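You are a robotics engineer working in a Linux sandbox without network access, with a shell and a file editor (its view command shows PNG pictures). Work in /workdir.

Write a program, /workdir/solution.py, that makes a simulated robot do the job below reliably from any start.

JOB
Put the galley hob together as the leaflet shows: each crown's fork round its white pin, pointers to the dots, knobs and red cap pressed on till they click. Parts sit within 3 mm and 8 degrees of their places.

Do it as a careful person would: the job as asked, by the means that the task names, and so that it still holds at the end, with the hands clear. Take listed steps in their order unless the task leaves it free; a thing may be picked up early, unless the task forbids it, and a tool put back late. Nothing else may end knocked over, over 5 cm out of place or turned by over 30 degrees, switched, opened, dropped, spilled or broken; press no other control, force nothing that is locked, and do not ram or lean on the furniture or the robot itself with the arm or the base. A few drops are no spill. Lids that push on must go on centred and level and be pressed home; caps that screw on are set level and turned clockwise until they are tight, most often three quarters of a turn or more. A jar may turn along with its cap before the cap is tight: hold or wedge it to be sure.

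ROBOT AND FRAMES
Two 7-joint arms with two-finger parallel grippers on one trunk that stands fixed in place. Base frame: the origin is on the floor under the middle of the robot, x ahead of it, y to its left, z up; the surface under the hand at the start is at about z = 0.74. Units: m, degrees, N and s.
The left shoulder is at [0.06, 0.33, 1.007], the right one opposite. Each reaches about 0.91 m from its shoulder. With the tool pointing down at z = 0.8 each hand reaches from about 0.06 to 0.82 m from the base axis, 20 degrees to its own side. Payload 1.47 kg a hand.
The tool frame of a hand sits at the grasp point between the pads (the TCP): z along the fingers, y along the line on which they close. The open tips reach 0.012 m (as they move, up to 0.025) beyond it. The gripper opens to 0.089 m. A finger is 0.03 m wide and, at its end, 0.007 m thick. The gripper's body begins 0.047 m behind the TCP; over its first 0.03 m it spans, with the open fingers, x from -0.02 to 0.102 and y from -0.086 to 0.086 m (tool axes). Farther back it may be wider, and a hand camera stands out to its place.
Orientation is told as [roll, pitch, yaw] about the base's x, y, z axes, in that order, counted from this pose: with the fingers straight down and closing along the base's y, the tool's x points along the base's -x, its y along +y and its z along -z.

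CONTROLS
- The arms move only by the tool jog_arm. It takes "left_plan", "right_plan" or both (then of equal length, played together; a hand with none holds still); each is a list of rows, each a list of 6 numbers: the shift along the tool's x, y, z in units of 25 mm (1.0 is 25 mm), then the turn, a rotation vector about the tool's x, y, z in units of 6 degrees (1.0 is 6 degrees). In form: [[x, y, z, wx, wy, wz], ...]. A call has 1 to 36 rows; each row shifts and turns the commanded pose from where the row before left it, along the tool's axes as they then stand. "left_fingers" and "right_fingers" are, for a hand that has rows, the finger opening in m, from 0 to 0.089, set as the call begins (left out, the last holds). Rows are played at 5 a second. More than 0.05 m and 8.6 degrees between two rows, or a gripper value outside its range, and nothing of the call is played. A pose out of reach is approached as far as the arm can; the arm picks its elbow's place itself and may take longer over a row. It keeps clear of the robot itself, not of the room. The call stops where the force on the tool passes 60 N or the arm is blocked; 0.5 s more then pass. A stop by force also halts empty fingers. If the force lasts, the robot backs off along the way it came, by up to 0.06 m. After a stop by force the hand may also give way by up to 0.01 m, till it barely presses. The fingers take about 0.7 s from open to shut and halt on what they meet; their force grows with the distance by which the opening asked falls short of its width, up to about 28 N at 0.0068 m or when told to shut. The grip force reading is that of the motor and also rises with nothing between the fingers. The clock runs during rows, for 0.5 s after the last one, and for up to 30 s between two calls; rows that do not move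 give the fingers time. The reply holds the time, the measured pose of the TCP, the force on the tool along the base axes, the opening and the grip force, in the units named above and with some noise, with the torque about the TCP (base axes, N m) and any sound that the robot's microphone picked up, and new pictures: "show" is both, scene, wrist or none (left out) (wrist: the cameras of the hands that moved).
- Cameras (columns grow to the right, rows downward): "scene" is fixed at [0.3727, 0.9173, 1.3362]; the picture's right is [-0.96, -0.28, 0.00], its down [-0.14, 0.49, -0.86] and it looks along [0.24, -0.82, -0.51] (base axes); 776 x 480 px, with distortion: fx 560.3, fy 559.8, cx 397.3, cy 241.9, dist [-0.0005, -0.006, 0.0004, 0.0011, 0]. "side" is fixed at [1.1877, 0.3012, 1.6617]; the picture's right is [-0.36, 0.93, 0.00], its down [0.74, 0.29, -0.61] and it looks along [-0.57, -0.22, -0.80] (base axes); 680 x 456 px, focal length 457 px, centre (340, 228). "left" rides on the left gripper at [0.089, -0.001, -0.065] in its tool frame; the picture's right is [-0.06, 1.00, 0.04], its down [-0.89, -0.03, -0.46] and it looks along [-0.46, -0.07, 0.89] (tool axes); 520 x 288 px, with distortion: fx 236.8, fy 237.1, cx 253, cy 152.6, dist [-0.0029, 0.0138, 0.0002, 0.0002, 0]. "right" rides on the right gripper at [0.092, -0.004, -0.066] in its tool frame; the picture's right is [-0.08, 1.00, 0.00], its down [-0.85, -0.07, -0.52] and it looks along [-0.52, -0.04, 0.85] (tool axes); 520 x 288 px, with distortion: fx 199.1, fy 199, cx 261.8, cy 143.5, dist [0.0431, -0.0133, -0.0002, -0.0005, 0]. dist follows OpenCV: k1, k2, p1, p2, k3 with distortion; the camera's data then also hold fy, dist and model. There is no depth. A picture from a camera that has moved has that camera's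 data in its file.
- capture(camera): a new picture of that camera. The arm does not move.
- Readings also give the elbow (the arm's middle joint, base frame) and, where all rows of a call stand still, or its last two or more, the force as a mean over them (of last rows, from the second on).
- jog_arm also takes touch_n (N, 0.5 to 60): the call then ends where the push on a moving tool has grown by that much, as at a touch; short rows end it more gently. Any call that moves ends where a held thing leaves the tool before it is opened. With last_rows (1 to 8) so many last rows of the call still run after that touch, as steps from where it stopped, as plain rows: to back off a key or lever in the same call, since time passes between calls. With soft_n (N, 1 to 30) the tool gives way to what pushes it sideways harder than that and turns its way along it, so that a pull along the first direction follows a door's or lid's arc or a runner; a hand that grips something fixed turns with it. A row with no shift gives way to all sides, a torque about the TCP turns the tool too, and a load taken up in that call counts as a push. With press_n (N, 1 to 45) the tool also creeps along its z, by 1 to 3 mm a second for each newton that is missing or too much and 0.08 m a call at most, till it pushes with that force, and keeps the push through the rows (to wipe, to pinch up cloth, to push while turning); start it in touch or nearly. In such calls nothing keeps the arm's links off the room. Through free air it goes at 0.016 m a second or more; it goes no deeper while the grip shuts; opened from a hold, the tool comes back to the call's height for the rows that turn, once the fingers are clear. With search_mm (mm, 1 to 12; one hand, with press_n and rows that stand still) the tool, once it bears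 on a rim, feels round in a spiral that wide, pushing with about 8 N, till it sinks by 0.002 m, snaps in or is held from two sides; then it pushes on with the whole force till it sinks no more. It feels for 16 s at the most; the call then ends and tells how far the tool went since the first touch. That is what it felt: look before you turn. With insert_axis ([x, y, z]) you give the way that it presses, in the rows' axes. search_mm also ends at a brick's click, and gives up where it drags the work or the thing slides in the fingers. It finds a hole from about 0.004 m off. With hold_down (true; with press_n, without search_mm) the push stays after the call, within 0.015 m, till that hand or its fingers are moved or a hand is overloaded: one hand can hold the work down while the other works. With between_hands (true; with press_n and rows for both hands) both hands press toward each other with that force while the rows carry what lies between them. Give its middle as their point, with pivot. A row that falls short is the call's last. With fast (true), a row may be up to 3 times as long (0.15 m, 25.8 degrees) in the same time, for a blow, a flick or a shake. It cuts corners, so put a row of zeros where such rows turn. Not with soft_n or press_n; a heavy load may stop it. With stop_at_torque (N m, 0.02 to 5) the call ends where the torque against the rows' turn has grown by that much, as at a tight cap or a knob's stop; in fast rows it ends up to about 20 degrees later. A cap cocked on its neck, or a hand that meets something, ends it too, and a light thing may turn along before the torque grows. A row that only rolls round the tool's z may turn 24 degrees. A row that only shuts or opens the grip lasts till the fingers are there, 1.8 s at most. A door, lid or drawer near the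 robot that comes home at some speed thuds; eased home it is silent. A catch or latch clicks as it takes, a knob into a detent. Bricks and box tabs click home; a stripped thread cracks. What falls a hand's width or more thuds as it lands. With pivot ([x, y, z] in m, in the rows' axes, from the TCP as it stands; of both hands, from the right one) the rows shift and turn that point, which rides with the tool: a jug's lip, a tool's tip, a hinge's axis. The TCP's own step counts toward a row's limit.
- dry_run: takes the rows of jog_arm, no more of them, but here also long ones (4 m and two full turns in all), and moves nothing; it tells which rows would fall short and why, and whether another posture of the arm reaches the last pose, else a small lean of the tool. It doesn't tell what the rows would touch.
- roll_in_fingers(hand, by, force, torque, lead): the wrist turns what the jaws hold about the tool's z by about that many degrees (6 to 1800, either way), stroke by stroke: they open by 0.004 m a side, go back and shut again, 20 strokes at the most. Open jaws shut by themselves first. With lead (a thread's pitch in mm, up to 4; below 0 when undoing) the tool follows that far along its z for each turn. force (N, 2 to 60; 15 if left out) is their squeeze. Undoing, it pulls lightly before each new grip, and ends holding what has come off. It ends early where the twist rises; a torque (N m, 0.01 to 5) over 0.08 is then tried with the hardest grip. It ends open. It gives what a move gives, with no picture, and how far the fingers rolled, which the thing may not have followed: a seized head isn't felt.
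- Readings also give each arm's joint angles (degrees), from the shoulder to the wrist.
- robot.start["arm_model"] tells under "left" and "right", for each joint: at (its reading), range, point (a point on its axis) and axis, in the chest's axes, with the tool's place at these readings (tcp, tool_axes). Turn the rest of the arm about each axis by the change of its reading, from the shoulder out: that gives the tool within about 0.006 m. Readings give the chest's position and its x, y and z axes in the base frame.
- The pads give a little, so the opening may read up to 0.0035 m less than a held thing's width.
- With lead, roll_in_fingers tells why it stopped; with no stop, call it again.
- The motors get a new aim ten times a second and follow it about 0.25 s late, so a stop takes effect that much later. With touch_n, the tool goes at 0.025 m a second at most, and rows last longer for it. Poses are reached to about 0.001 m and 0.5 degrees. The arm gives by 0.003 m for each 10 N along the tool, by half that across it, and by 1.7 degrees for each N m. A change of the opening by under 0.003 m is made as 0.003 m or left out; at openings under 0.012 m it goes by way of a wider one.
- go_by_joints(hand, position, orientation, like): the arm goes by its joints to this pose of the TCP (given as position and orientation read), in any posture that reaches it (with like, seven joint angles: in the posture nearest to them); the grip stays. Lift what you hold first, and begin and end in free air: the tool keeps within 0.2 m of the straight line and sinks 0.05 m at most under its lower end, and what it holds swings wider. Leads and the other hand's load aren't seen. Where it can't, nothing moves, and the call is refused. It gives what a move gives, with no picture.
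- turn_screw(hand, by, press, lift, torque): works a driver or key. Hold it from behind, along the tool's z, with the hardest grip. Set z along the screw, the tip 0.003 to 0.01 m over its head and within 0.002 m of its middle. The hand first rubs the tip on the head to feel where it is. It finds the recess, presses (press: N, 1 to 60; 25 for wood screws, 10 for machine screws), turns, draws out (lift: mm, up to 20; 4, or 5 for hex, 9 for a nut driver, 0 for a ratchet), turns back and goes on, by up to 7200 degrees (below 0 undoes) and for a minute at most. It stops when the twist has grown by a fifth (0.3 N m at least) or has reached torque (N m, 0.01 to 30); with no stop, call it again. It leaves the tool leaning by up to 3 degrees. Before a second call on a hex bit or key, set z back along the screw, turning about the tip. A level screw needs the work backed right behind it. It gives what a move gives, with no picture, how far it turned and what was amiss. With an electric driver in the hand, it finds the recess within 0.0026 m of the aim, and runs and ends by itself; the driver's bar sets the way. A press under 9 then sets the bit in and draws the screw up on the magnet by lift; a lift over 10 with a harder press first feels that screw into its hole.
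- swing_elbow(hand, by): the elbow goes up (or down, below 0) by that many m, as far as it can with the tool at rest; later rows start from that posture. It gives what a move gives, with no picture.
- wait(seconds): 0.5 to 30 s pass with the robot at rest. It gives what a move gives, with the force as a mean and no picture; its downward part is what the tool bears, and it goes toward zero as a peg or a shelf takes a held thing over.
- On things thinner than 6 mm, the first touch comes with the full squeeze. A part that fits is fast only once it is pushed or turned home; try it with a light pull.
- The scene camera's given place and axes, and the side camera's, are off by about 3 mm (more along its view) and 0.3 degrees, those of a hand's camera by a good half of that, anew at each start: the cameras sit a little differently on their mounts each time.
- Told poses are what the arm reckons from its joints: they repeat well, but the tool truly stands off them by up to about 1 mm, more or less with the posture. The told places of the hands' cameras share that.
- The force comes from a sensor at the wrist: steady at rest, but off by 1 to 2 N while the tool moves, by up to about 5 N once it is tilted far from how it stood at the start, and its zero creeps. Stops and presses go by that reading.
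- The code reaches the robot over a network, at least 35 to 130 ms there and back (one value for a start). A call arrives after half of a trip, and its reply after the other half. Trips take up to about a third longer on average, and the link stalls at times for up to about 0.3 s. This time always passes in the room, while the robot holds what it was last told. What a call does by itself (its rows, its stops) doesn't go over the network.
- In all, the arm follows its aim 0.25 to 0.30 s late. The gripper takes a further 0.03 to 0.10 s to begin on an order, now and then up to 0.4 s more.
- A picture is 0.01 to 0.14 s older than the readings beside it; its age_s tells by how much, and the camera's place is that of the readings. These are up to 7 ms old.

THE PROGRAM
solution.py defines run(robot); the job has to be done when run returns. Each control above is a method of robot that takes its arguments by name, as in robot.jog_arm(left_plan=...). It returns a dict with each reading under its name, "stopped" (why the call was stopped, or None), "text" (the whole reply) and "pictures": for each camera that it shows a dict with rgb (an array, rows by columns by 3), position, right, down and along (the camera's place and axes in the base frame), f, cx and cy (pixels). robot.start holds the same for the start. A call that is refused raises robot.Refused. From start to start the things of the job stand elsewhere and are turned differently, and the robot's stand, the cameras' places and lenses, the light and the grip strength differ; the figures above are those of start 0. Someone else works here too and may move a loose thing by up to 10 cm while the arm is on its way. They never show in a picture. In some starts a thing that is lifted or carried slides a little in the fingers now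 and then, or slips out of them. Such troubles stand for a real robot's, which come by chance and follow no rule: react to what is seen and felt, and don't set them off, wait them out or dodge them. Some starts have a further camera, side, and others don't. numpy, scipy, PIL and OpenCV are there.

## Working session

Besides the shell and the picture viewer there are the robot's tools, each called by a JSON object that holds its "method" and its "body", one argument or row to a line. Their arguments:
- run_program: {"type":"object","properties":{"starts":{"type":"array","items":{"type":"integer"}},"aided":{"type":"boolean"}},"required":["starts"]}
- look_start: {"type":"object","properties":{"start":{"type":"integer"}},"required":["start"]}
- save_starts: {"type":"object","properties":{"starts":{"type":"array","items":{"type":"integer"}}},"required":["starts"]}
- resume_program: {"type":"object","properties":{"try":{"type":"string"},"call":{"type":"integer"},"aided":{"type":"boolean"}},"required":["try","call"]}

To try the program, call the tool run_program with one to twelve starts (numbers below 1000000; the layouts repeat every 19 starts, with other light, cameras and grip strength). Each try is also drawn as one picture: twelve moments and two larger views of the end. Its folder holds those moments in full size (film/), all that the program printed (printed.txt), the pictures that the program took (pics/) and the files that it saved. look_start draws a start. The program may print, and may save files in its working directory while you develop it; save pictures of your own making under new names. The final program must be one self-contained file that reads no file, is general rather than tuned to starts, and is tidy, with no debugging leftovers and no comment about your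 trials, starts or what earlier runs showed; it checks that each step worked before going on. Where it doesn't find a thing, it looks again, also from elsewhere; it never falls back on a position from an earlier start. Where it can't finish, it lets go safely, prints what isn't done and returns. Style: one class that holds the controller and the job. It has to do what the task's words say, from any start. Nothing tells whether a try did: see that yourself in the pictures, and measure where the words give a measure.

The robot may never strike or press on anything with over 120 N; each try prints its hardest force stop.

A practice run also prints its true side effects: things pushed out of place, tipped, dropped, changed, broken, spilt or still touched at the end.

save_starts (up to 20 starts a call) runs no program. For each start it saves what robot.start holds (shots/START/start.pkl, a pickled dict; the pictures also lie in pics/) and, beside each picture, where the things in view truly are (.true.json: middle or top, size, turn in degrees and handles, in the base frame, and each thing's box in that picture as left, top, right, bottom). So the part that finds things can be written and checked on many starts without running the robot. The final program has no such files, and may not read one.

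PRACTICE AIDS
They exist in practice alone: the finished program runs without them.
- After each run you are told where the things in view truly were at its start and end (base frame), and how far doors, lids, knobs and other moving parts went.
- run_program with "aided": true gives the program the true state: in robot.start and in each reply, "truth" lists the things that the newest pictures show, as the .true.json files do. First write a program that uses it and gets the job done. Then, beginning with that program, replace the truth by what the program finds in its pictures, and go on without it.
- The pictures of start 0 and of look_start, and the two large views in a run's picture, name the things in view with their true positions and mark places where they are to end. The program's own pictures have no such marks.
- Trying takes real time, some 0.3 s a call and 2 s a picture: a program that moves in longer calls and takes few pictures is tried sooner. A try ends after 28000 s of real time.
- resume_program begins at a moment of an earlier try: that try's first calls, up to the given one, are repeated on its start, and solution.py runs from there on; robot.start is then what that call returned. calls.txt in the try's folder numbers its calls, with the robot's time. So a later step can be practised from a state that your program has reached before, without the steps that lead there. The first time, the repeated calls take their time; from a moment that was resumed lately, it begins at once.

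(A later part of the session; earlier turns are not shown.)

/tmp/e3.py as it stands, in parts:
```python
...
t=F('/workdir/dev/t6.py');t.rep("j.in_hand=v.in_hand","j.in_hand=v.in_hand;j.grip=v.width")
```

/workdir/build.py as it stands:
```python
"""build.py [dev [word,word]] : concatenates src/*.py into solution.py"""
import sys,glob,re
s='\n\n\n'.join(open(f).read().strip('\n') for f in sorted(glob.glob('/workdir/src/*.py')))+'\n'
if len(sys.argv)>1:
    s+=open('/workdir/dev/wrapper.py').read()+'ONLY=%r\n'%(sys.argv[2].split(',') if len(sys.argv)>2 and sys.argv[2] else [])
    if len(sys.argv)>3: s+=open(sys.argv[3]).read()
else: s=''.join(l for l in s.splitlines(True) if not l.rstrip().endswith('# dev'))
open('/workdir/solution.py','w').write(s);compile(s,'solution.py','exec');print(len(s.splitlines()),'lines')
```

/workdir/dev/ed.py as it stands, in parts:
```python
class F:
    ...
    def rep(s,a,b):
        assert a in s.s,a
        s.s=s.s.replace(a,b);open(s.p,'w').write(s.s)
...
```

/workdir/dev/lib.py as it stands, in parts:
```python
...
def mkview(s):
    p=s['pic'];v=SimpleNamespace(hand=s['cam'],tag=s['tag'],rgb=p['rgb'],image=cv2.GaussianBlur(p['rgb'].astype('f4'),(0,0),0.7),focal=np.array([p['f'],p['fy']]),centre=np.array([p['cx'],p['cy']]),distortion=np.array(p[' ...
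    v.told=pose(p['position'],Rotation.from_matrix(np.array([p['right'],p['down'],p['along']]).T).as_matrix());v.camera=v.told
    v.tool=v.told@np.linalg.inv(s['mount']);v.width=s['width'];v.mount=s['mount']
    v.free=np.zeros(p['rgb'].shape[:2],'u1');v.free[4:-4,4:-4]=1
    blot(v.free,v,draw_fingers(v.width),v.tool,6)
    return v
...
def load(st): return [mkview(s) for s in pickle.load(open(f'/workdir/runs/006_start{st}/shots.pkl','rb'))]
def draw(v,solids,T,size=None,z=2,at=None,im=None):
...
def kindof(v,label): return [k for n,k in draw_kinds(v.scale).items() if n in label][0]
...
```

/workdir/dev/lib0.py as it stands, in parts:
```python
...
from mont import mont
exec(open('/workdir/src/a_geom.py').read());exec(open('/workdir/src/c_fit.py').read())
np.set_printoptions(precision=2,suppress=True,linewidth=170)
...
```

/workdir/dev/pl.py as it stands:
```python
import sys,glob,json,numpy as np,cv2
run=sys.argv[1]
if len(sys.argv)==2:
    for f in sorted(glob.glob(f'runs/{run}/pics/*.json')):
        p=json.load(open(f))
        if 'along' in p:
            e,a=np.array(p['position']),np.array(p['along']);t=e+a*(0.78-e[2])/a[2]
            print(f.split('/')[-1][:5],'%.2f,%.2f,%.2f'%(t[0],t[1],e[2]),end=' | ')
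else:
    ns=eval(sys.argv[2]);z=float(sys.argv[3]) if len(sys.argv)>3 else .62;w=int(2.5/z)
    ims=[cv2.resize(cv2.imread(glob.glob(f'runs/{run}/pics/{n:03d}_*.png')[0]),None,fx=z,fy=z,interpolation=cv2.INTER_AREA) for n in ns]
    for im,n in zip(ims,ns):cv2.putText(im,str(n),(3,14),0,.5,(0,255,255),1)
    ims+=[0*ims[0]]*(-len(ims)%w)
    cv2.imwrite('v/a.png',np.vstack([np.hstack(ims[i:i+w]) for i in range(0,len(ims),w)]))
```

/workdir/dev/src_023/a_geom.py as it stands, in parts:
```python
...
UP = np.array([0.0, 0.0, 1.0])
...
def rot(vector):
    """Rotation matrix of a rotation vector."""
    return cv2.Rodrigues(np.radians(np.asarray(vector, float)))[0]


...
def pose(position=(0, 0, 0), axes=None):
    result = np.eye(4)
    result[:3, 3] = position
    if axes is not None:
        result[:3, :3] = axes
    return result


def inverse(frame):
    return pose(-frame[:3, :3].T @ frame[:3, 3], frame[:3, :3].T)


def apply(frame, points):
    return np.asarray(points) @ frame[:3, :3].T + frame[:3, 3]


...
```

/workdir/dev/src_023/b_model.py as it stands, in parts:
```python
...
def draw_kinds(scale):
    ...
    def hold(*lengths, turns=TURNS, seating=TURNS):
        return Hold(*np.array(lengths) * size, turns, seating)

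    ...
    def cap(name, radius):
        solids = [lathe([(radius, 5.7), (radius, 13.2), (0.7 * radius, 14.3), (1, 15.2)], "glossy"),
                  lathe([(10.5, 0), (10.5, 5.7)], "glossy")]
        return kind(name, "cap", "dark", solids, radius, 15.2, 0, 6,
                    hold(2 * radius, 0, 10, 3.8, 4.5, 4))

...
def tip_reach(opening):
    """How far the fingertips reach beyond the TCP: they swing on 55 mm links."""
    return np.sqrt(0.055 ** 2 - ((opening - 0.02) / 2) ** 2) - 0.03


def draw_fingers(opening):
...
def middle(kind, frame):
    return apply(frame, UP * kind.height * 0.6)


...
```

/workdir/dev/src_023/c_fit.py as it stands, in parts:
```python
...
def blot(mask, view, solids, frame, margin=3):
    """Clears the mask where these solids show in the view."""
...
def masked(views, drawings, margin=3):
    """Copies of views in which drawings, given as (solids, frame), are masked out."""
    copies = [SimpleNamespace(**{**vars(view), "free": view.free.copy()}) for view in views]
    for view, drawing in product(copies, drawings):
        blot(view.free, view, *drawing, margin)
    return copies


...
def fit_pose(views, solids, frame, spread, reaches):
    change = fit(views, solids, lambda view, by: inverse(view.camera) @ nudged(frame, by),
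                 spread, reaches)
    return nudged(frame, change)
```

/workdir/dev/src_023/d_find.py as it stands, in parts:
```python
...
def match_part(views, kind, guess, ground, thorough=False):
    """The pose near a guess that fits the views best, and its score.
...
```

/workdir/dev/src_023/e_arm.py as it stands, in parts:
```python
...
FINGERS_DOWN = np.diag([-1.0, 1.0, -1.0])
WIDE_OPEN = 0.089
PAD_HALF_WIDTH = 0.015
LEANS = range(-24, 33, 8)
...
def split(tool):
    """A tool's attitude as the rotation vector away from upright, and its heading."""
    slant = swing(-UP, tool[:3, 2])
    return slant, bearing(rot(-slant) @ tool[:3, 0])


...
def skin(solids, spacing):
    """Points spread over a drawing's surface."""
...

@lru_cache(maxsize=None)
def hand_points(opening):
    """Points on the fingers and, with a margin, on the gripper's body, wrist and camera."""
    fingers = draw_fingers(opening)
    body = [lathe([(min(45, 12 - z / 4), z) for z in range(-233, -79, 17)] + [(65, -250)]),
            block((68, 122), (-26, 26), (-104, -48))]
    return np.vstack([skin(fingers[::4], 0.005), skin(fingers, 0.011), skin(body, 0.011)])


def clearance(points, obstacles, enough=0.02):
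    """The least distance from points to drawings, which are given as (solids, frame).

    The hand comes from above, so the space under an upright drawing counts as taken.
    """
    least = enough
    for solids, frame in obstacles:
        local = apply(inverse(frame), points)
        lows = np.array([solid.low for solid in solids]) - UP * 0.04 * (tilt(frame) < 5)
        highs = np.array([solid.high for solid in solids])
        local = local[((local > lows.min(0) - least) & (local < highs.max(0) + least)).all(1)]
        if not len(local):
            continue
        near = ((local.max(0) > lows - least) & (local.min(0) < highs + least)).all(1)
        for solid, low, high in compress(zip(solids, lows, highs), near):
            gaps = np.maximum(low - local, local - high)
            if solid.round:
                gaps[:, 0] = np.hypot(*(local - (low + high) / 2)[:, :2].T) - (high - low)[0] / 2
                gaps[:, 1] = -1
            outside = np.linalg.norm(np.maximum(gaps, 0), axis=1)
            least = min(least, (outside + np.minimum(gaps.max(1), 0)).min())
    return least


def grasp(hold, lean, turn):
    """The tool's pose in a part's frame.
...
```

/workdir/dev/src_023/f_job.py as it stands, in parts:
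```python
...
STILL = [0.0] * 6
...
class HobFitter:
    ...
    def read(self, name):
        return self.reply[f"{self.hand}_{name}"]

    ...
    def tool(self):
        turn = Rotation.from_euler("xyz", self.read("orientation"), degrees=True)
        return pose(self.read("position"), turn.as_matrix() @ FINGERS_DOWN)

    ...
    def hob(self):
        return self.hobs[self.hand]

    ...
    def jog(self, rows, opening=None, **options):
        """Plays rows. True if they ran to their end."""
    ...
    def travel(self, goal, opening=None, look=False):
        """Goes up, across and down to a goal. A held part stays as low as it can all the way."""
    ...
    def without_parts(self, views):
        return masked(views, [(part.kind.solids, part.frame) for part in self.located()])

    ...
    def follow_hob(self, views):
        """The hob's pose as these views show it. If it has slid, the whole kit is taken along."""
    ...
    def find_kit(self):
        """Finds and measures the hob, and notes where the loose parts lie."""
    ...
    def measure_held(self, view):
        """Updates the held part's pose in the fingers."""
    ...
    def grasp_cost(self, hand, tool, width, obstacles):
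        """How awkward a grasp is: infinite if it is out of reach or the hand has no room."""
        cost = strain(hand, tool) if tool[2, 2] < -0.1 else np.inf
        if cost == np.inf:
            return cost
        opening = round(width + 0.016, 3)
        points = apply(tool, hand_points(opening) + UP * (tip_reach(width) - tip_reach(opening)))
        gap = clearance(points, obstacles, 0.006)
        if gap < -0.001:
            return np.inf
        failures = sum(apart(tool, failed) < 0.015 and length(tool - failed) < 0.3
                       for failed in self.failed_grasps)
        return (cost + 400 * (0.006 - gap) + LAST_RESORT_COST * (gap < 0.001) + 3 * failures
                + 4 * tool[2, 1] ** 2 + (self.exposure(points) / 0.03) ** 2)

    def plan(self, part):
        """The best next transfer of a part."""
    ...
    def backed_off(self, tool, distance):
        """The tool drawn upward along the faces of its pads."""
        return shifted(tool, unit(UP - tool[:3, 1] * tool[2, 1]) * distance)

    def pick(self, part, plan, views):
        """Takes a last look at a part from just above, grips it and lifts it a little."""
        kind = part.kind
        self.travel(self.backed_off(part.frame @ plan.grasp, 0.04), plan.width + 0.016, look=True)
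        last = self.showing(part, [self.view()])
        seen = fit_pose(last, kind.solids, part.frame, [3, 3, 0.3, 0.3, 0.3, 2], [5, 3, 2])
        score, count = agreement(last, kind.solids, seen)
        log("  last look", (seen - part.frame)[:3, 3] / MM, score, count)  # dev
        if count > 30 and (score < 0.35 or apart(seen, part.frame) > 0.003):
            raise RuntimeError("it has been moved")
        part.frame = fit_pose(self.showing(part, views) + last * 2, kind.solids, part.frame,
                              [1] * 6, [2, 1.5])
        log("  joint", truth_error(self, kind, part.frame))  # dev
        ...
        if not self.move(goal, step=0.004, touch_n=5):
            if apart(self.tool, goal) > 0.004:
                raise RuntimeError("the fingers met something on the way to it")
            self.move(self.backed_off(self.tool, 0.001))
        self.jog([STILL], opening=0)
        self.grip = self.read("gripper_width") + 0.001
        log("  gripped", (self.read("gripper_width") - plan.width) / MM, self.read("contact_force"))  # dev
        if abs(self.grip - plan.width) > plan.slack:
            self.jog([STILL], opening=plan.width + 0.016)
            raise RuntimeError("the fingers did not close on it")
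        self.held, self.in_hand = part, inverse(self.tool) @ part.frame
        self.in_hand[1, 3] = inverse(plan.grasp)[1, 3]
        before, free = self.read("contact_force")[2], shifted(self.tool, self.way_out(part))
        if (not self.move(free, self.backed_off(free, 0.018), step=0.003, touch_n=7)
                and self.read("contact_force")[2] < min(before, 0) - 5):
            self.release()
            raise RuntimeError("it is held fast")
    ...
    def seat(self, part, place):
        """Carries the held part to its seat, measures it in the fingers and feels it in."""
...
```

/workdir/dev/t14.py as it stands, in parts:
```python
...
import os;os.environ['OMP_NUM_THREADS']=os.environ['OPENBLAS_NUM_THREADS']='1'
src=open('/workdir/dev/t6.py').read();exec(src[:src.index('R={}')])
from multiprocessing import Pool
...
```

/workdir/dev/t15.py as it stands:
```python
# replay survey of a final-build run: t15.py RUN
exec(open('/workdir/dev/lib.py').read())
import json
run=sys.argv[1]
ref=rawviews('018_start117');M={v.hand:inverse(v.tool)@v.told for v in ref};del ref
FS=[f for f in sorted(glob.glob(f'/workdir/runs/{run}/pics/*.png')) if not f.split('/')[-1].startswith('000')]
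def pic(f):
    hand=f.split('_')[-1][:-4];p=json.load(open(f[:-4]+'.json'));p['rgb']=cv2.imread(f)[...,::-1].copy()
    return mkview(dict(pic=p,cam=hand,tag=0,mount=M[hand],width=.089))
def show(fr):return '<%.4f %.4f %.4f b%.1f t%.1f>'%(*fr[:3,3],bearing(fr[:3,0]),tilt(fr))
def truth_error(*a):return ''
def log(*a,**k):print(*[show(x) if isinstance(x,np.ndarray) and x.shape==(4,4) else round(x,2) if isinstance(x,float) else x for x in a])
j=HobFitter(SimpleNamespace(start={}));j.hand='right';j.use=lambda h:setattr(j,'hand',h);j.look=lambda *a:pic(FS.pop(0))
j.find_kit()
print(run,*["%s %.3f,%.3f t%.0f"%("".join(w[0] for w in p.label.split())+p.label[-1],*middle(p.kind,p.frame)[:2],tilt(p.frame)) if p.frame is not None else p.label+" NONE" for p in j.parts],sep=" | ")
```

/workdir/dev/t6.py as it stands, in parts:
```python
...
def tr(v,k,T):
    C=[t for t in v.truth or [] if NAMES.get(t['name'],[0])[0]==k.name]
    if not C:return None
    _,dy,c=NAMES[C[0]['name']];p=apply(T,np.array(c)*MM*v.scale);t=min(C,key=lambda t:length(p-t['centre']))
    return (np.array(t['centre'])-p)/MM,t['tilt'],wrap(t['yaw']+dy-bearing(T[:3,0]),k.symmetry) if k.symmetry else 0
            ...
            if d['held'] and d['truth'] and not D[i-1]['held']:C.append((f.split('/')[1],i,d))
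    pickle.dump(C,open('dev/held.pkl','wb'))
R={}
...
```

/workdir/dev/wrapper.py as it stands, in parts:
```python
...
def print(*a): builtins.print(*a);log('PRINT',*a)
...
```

```bash
cd /workdir && python3 dev/pl.py 023_start134 "169,175,176" .8 && cp v/a.png v/b.png && python3 dev/pl.py 023_start131 "242,246,247,257,258,277" .8 && python3 -c "
import cv2,numpy as np
cv2.imwrite('v/a.png',np.vstack([cv2.imread('v/b.png'),cv2.imread('v/a.png')]))"
cat > dev/t22.py <<'E'
src=open('/workdir/dev/t6.py').read();exec(src[:src.index('R={}')])
R={}
for run,i,d in pickle.load(open('dev/held.pkl','rb')):
    v=SimpleNamespace(**d);k=kindof(v,v.held);a=tr(v,k,v.tool@v.in_hand)
    if a is not None and run>='011':R.setdefault(k.family,[]).append(-a[0][2])
for f,r in R.items():print(f,len(r),np.sort([x for x in r if x>2]).round(1))
E
python3 dev/t22.py
```

```text
crown 82 [ 2.7  2.9 10.3]
cap 87 [2.1 2.3 2.7 2.8 3.3 5.4]
support 58 [ 2.9  5.   5.1  5.2  5.3  5.5  5.5  5.8  5.9  5.9  6.1  6.3  6.5  9.3 15.1 20.5]
knob 51 [2.1 3.1 4.6 5.1]
button 27 []
```

View /workdir/v/a.png

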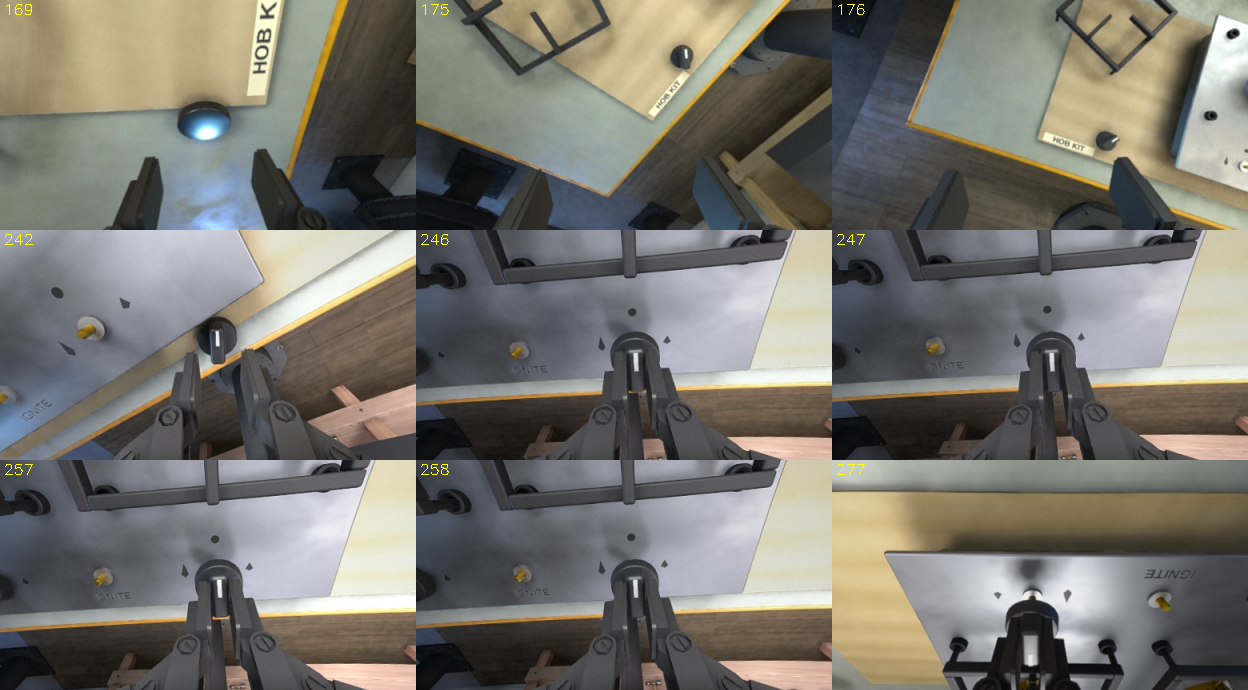

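```bash
cd /workdir && cat > dev/probe.py <<'E'
def run(robot):
    s=robot.start
    builtins.print({k:v for k,v in s.items() if k.startswith('left') and 'joint' not in k and 'elbow' not in k}, s.get('stopped'))
    r=robot.capture(camera='left')
    builtins.print([(t['name'],t['centre'],t['yaw'],t.get('tilt')) for t in r.get('truth',[]) if t['name'] in('hob pan','control knob')])
    pickle.dump((s,r),open('r.pkl','wb'))
E
python3 build.py dev '' dev/probe.py
```

```text
1624 lines
```

{"method": "resume_program", "body": {
  "try": "023_start131",
  "call": 205,
  "aided": true
}}

```text
start 131: the program ran to its end; ended at 677 s after 1 calls; force stops 0; side effects: hob large knob is still touched; picture: runs/024_start131/film.png
truly, at the start (base frame, m): large burner crown middle [0.513, 0.025, 0.761], turned -25.0 degrees; large burner cap middle [0.652, -0.275, 0.76], turned 3.0 degrees; pan support middle [0.789, -0.215, 0.778], turned 96.0 degrees; small burner crown middle [0.612, 0.321, 0.764], turned -67.0 degrees; small burner cap middle [0.611, 0.426, 0.76], turned 3.0 degrees; pan support middle [0.751, 0.404, 0.778], turned 4.0 degrees; control knob middle [0.534, -0.091, 0.765], turned -118.0 degrees; control knob middle [0.576, 0.472, 0.765], turned 88.0 degrees; igniter cap middle [0.687, -0.317, 0.761], turned -42.0 degrees; hob pan middle [0.703, 0.08, 0.788], turned -87.0 degrees; hob kit board middle [0.69, 0.079, 0.749], turned -87.0 degrees; wood stain tin middle [0.642, -0.495, 0.805], turned -63.0 degrees
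truly, at the end (base frame, m): large burner crown middle [0.725, 0.186, 0.81], turned -85.0 degrees; large burner cap middle [0.73, 0.186, 0.824], turned -3.0 degrees; pan support middle [0.743, -0.023, 0.823], turned 93.0 degrees; small burner crown middle [0.738, -0.024, 0.81], turned -87.0 degrees; small burner cap middle [0.744, -0.023, 0.824], turned -176.0 degrees; pan support middle [0.749, 0.403, 0.778], turned 4.0 degrees; control knob middle [0.604, -0.025, 0.824], turned -87.0 degrees; control knob middle [0.582, 0.191, 0.818], turned -122.0 degrees; igniter cap middle [0.687, -0.317, 0.761], turned -42.0 degrees; hob pan middle [0.703, 0.08, 0.788], turned -87.0 degrees; hob kit board middle [0.69, 0.079, 0.749], turned -87.0 degrees; wood stain tin middle [0.642, -0.495, 0.805], turned -63.0 degrees
{'left_position': [0.5965, -0.0269, 0.8573], 'left_orientation': [-0.3, 7.1, -177.0], 'left_contact_force': [0.1, -0.3, 0.6], 'left_torque': [0.04, -0.02, 0.02], 'left_gripper_width': 0.0127, 'left_grip_force': 27.8} stopped in row 6 (left hand): the force on the tool changed by as much as was asked; the commanded pose now lies on the row's line, as far along as the tool got
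[('control knob', [0.604, -0.025, 0.824], -87.0, 1), ('control knob', [0.582, 0.191, 0.818], -122.0, 37), ('hob pan', [0.703, 0.08, 0.788], -87.0, 0)]
```

```bash
cd /workdir && sed -n '1,/^j=HobFitter/p' dev/t15.py > dev/t23.py && cat >> dev/t23.py <<'E'
s,r=pickle.load(open('/workdir/runs/024_start131/r.pkl','rb'));p=r['pictures']['left']
tool=pose(s['left_position'],Rotation.from_euler('xyz',s['left_orientation'],degrees=True).as_matrix()@FINGERS_DOWN)
M['left']=inverse(tool)@pose(p['position'],Rotation.from_matrix(np.array([p['right'],p['down'],p['along']]).T).as_matrix())
j.matches=lambda *a:[];j.find_kit();j.hand='left'
def P(n,w):
    f=glob.glob(f'/workdir/runs/{run}/pics/{n:03d}_*.png')[0];p=json.load(open(f[:-4]+'.json'));p['rgb']=cv2.imread(f)[...,::-1].copy()
    v=mkview(dict(pic=p,cam='left',tag=0,mount=M['left'],width=w));v.camera=v.told@j.lens['left']
    v.free[4:-4,4:-4]=1;blot(v.free,v,draw_fingers(w),v.tool,4);return v
for q in j.parts[:7]:q.frame=j.hob@q.seat
p=j.parts[7];k=p.kind;V=[P(n,.089) for n in (238,239,241)]
T,sc=match_part(masked(V,j.hob_top),k,pose([.534,-.091,.752],rot(UP*-28)),j.ground,True);print(show(T),sc)
class J(HobFitter):tool=None
j.__class__=J;j.held=p;j.grip=.0137;j.in_hand=inverse(grasp(k.holds[0],8,0));ims=[]
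print('pick tool',show(P(242,.03).tool),split(P(242,.03).tool))
for n in (246,247,257,258):
    v=P(n,.0127);j.tool=v.tool;j.measure_held(v);h=j.follow_hob([v]) if 0 else fit_pose(j.without_parts([v]),j.hob_solids,j.hob,[1,1,.5,.03,.03,.2],[3,2,1.5])
    g=h@p.seat@inverse(j.in_hand);print(n,'tool',show(v.tool),'goal',show(g),'hob',show(h))
    ims.append(draw(v,k.solids,p.frame,size=100,z=3,at=middle(k,p.frame)))
cv2.imwrite('v/a.png',np.hstack(ims)[...,::-1])
pickle.dump([P(n,.0127) for n in (246,247,257,258)]+[j.scale],open('/tmp/k131.pkl','wb'))
E
python3 dev/t23.py 023_start131 | grep -v "held *$"
```

```text
calibrated left [-0.61 -0.74 -3.49 -0.07  0.06  0.04  0.83 -0.26  2.26 -0.18  0.17 -0.26 -0.04] [np.float64(1.0691578771226162)]
calibrated right [-0.4   0.81 -4.07  0.06 -0.04  0.13  0.79  1.08  0.37  0.79  0.02  0.07 -0.15] [np.float64(1.0691578771226162), np.float64(1.068690273695249)]
<0.5339 -0.0915 0.7537 b-26.9 t0.0> 0.8511938193197819
pick tool <0.5315 -0.0909 0.8312 b-26.7 t171.9> (array([-3.52, -7.25,  0.  ]), -26.729400283053753)
  in hand 0.55 0.79 [-0.42 -0.11  4.96  0.02  0.62  0.17]
246 tool <0.5987 -0.0317 0.8627 b3.3 t172.5> goal <0.5982 -0.0322 0.8438 b3.5 t172.6> hob <0.7019 0.0788 0.7986 b3.3 t0.1>
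  in hand 0.85 0.86 [-0.03 -0.02 -0.12  0.01  0.36  0.12]
247 tool <0.5979 -0.0324 0.8666 b3.8 t172.9> goal <0.5982 -0.0322 0.8436 b3.6 t173.0> hob <0.7018 0.0788 0.7985 b3.3 t0.1>
  in hand 0.67 0.86 [-0.52 -0.    4.22  0.    0.56 -0.07]
257 tool <0.5978 -0.0324 0.8660 b3.5 t173.1> goal <0.5986 -0.0322 0.8478 b3.6 t173.5> hob <0.7019 0.0787 0.7984 b3.3 t0.1>
  in hand 0.9 0.9 [-0.01  0.01 -0.13  0.    0.18 -0.05]
258 tool <0.5986 -0.0322 0.8713 b3.5 t173.7> goal <0.5989 -0.0322 0.8477 b3.6 t173.7> hob <0.7021 0.0788 0.7985 b3.4 t0.1>
```

View /workdir/v/a.png

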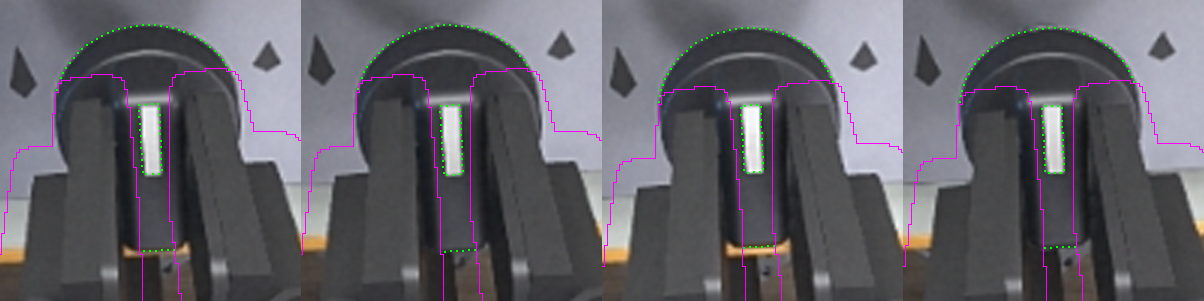

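```bash
cd /workdir && python3 - <<'E'
exec(open('dev/ed.py').read())
F('b_model.py') if 0 else 0
import glob
for n in ('a_geom.py','b_model.py'):
    f=F(n)
    if "hold(2 * radius, 0, 10, 3.8, 4.5, 4)" in f.s: f.rep("hold(2 * radius, 0, 10, 3.8, 4.5, 4)","hold(2 * radius, 0, 10, 6.3, 4.5, 6.6)")
F('e_arm.py').rep('''def clearance(points, obstacles, enough=0.02):
''','''@lru_cache(maxsize=None)
def closing_points(width):
    """Points that the hand passes through as it closes on something of this width."""
    opening = width + JAW_PLAY
    return np.vstack([hand_points(opening) + UP * (tip_reach(width) - tip_reach(opening)),
                      skin(draw_fingers(width + 0.006)[::4], 0.005)])


def clearance(points, obstacles, enough=0.02):
''')
F('e_arm.py').rep("WIDE_OPEN = 0.089\n","WIDE_OPEN, JAW_PLAY = 0.089, 0.016\n")
f=F('f_job.py')
f.rep('''        opening = round(width + 0.016, 3)
        points = apply(tool, hand_points(opening) + UP * (tip_reach(width) - tip_reach(opening)))
''','''        points = apply(tool, closing_points(round(width, 3)))
''')
f.rep('''        kind = part.kind
        self.travel(self.backed_off(part.frame @ plan.grasp, 0.04), plan.width + 0.016, look=True)
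''','''        kind, opening = part.kind, plan.width + JAW_PLAY
        self.travel(self.backed_off(part.frame @ plan.grasp, 0.04), opening, look=True)
''')
f.rep("self.jog([STILL], opening=plan.width + 0.016)","self.jog([STILL], opening=opening)")
E
export OMP_NUM_THREADS=1; (python3 dev/t4.py " cap" "range(0,10)" > /tmp/o1 & python3 dev/t4.py " cap" "range(10,19)" > /tmp/o2; wait; cat /tmp/o1 /tmp/o2); python3 build.py dev "crown,large cap,small cap"
```

```text
0 r -80/32/56 5.1 | l -140/24/42 6.1 | l 1/0/18 0.0 2s
1 r* 100/0/58 8.1 | l -87/16/43 3.3 | l -142/0/18 1.7 2s
2 r* 96/0/57 6.3 | l -50/24/43 4.7 | l 5/0/18 0.1 4s
3 r 52/16/53 2.4 | l* -81/0/40 6.4 | r -101/0/17 0.3 2s
4 r 55/24/53 3.8 | l 121/32/39 6.0 | r 71/0/17 0.6 2s
5 r 77/16/59 3.7 | l* -78/0/44 6.2 | r 71/0/19 0.7 2s
6 r* 92/0/55 8.2 | l -88/7/41 2.2 | l 19/7/17 1.5 3s
7 r 61/16/59 3.2 | l* -79/0/44 6.2 | r 6/0/19 0.3 2s
8 r 82/24/53 5.4 | l 72/32/39 5.0 | r -4/0/17 0.3 2s
9 r* 84/0/58 8.5 | l -23/7/44 2.1 | l 11/7/19 1.1 2s
10 r 68/16/57 3.3 | l* -96/0/43 6.2 | r 89/7/18 0.6 2s
11 r 48/32/56 4.9 | l 82/32/42 5.4 | r 86/0/18 0.3 3s
12 no truth
13 r* 80/0/54 7.2 | l -89/16/40 3.7 | r 80/0/17 2.0 2s
14 l 117/24/59 6.5 | l 7/0/44 1.0 | l 101/7/19 2.3 2s
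15 r* 89/0/56 7.1 | l -107/24/42 4.4 | r 93/0/18 1.9 2s
16 r -72/32/54 4.7 | l -57/24/40 3.7 | r 59/0/17 0.3 2s
17 r* 78/0/61 6.1 | l -42/24/46 3.8 | r 63/0/20 0.4 2s
18 r -75/32/55 4.7 | l -59/16/41 2.9 | r 87/0/18 1.8 3s
1625 lines
```

{"method": "run_program", "body": {
  "starts": [134,110,145,115],
  "aided": true
}}

```text
start 134: the program ran to its end; ended at 452 s after 141 calls; force stops 0; side effects: none; picture: runs/025_start134/film.png
truly, at the start (base frame, m): large burner crown middle [0.658, -0.291, 0.749], turned 23.0 degrees; large burner cap middle [0.553, -0.323, 0.739], turned -19.0 degrees; pan support middle [0.767, -0.16, 0.762], turned 94.0 degrees; small burner crown middle [0.607, 0.384, 0.749], turned -67.0 degrees; small burner cap middle [0.554, 0.562, 0.742], turned 108.0 degrees; pan support middle [0.764, 0.502, 0.759], turned -24.0 degrees; control knob middle [0.501, 0.075, 0.744], turned -83.0 degrees; control knob middle [0.545, 0.431, 0.75], turned -127.0 degrees; igniter cap middle [0.522, -0.107, 0.74], turned 173.0 degrees
truly, at the end (base frame, m): large burner crown middle [0.715, 0.234, 0.793], turned -86.0 degrees; large burner cap middle [0.721, 0.234, 0.806], turned -3.0 degrees; pan support middle [0.768, -0.16, 0.762], turned 94.0 degrees; small burner crown middle [0.726, 0.036, 0.793], turned -89.0 degrees; small burner cap middle [0.732, 0.037, 0.806], turned 28.0 degrees; pan support middle [0.764, 0.502, 0.759], turned -24.0 degrees; control knob middle [0.501, 0.075, 0.744], turned -83.0 degrees; control knob middle [0.545, 0.431, 0.75], turned -127.0 degrees; igniter cap middle [0.522, -0.107, 0.74], turned 173.0 degrees
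Not fitted: left pan support, right pan support, left knob, right knob, red cap
calls 141 views 70 clock 451.9 real 409 cpu 26

start 110: the program ran to its end; ended at 468 s after 140 calls; force stops 0; side effects: none; picture: runs/025_start110/film.png
truly, at the start (base frame, m): large burner crown middle [0.626, -0.196, 0.757], turned -108.0 degrees; large burner cap middle [0.611, -0.373, 0.753], turned 89.0 degrees; pan support middle [0.772, -0.248, 0.769], turned -4.0 degrees; small burner crown middle [0.607, 0.328, 0.757], turned -68.0 degrees; small burner cap middle [0.682, 0.498, 0.753], turned 148.0 degrees; pan support middle [0.755, 0.382, 0.769], turned 95.0 degrees; control knob middle [0.515, -0.217, 0.756], turned 93.0 degrees; control knob middle [0.542, 0.378, 0.758], turned -128.0 degrees; igniter cap middle [0.513, -0.382, 0.748], turned -12.0 degrees
truly, at the end (base frame, m): large burner crown middle [0.715, 0.165, 0.799], turned -88.0 degrees; large burner cap middle [0.72, 0.166, 0.812], turned -76.0 degrees; pan support middle [0.772, -0.248, 0.769], turned -4.0 degrees; small burner crown middle [0.722, -0.025, 0.799], turned -88.0 degrees; small burner cap middle [0.728, -0.026, 0.812], turned 31.0 degrees; pan support middle [0.755, 0.382, 0.769], turned 95.0 degrees; control knob middle [0.515, -0.217, 0.756], turned 93.0 degrees; control knob middle [0.542, 0.378, 0.758], turned -128.0 degrees; igniter cap middle [0.513, -0.382, 0.748], turned -12.0 degrees
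truly, parts that move: brown return box inner wall turns from 90 (shut) to 0 (open) degrees: 0 at the start, 0 to 0 on the way, 0 at the end
small crown: it has been moved
Not fitted: left pan support, right pan support, left knob, right knob, red cap
calls 140 views 72 clock 468.3 real 417 cpu 29

start 145: the program ran to its end; ended at 464 s after 141 calls; force stops 0; side effects: none; picture: runs/025_start145/film.png
truly, at the start (base frame, m): large burner crown middle [0.584, -0.281, 0.763], turned -116.0 degrees; large burner cap middle [0.602, -0.439, 0.759], turned -102.0 degrees; pan support middle [0.724, -0.343, 0.774], turned -18.0 degrees; small burner crown middle [0.64, 0.208, 0.763], turned -76.0 degrees; small burner cap middle [0.661, 0.391, 0.754], turned 115.0 degrees; pan support middle [0.792, 0.256, 0.774], turned 76.0 degrees; control knob middle [0.493, -0.459, 0.758], turned -153.0 degrees; control knob middle [0.584, 0.263, 0.763], turned -136.0 degrees; igniter cap middle [0.482, -0.243, 0.757], turned -127.0 degrees; hob pan middle [0.685, -0.045, 0.783], turned -96.0 degrees
truly, at the end (base frame, m): large burner crown middle [0.72, 0.042, 0.803], turned -97.0 degrees; large burner cap middle [0.724, 0.042, 0.815], turned -48.0 degrees; pan support middle [0.724, -0.343, 0.774], turned -18.0 degrees; small burner crown middle [0.7, -0.138, 0.803], turned -96.0 degrees; small burner cap middle [0.705, -0.139, 0.815], turned -20.0 degrees; pan support middle [0.792, 0.256, 0.774], turned 76.0 degrees; control knob middle [0.493, -0.459, 0.758], turned -153.0 degrees; control knob middle [0.584, 0.263, 0.763], turned -136.0 degrees; igniter cap middle [0.482, -0.243, 0.757], turned -128.0 degrees
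Not fitted: left pan support, right pan support, left knob, right knob, red cap
calls 141 views 69 clock 463.6 real 418 cpu 28

start 115: the program ran to its end; ended at 450 s after 138 calls; force stops 0; side effects: none; picture: runs/025_start115/film.png
truly, at the start (base frame, m): large burner crown middle [0.658, -0.291, 0.749], turned 23.0 degrees; large burner cap middle [0.553, -0.311, 0.739], turned -20.0 degrees; pan support middle [0.767, -0.16, 0.762], turned 94.0 degrees; small burner crown middle [0.607, 0.384, 0.749], turned -67.0 degrees; small burner cap middle [0.554, 0.562, 0.742], turned 108.0 degrees; pan support middle [0.763, 0.501, 0.759], turned -24.0 degrees; control knob middle [0.501, 0.075, 0.744], turned -83.0 degrees; control knob middle [0.545, 0.431, 0.75], turned -127.0 degrees; igniter cap middle [0.522, -0.107, 0.74], turned 173.0 degrees
truly, at the end (base frame, m): large burner crown middle [0.715, 0.234, 0.793], turned -87.0 degrees; large burner cap middle [0.721, 0.234, 0.806], turned 35.0 degrees; pan support middle [0.767, -0.16, 0.762], turned 94.0 degrees; small burner crown middle [0.724, 0.036, 0.793], turned -87.0 degrees; small burner cap middle [0.729, 0.036, 0.806], turned 32.0 degrees; pan support middle [0.763, 0.501, 0.759], turned -24.0 degrees; control knob middle [0.501, 0.075, 0.744], turned -83.0 degrees; control knob middle [0.545, 0.431, 0.75], turned -127.0 degrees; igniter cap middle [0.522, -0.107, 0.74], turned 173.0 degrees
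Not fitted: left pan support, right pan support, left knob, right knob, red cap
calls 138 views 68 clock 449.7 real 401 cpu 25
```

```bash
cd /workdir && ls && cat lg.sh && wc -l src/*
```

```text
build.py
ctx.sh
dev
lg.sh
mont.py
pics
runs
shots
solution.py
src
start0
truth.py
v
#!/bin/bash
# lg.sh run pattern
grep -E "$2" runs/$1/log.txt | sed -e 's/stopped in row .* the force on the tool changed by as much.*/TOUCH/' -e 's/{"[a-z]* joints allow[^}]*}//' -e 's/est-true/et/' | cut -c1-${3:-200}
  105 src/a_geom.py
  134 src/b_model.py
  174 src/c_fit.py
  206 src/d_find.py
  153 src/e_arm.py
  803 src/f_job.py
 1575 total
```

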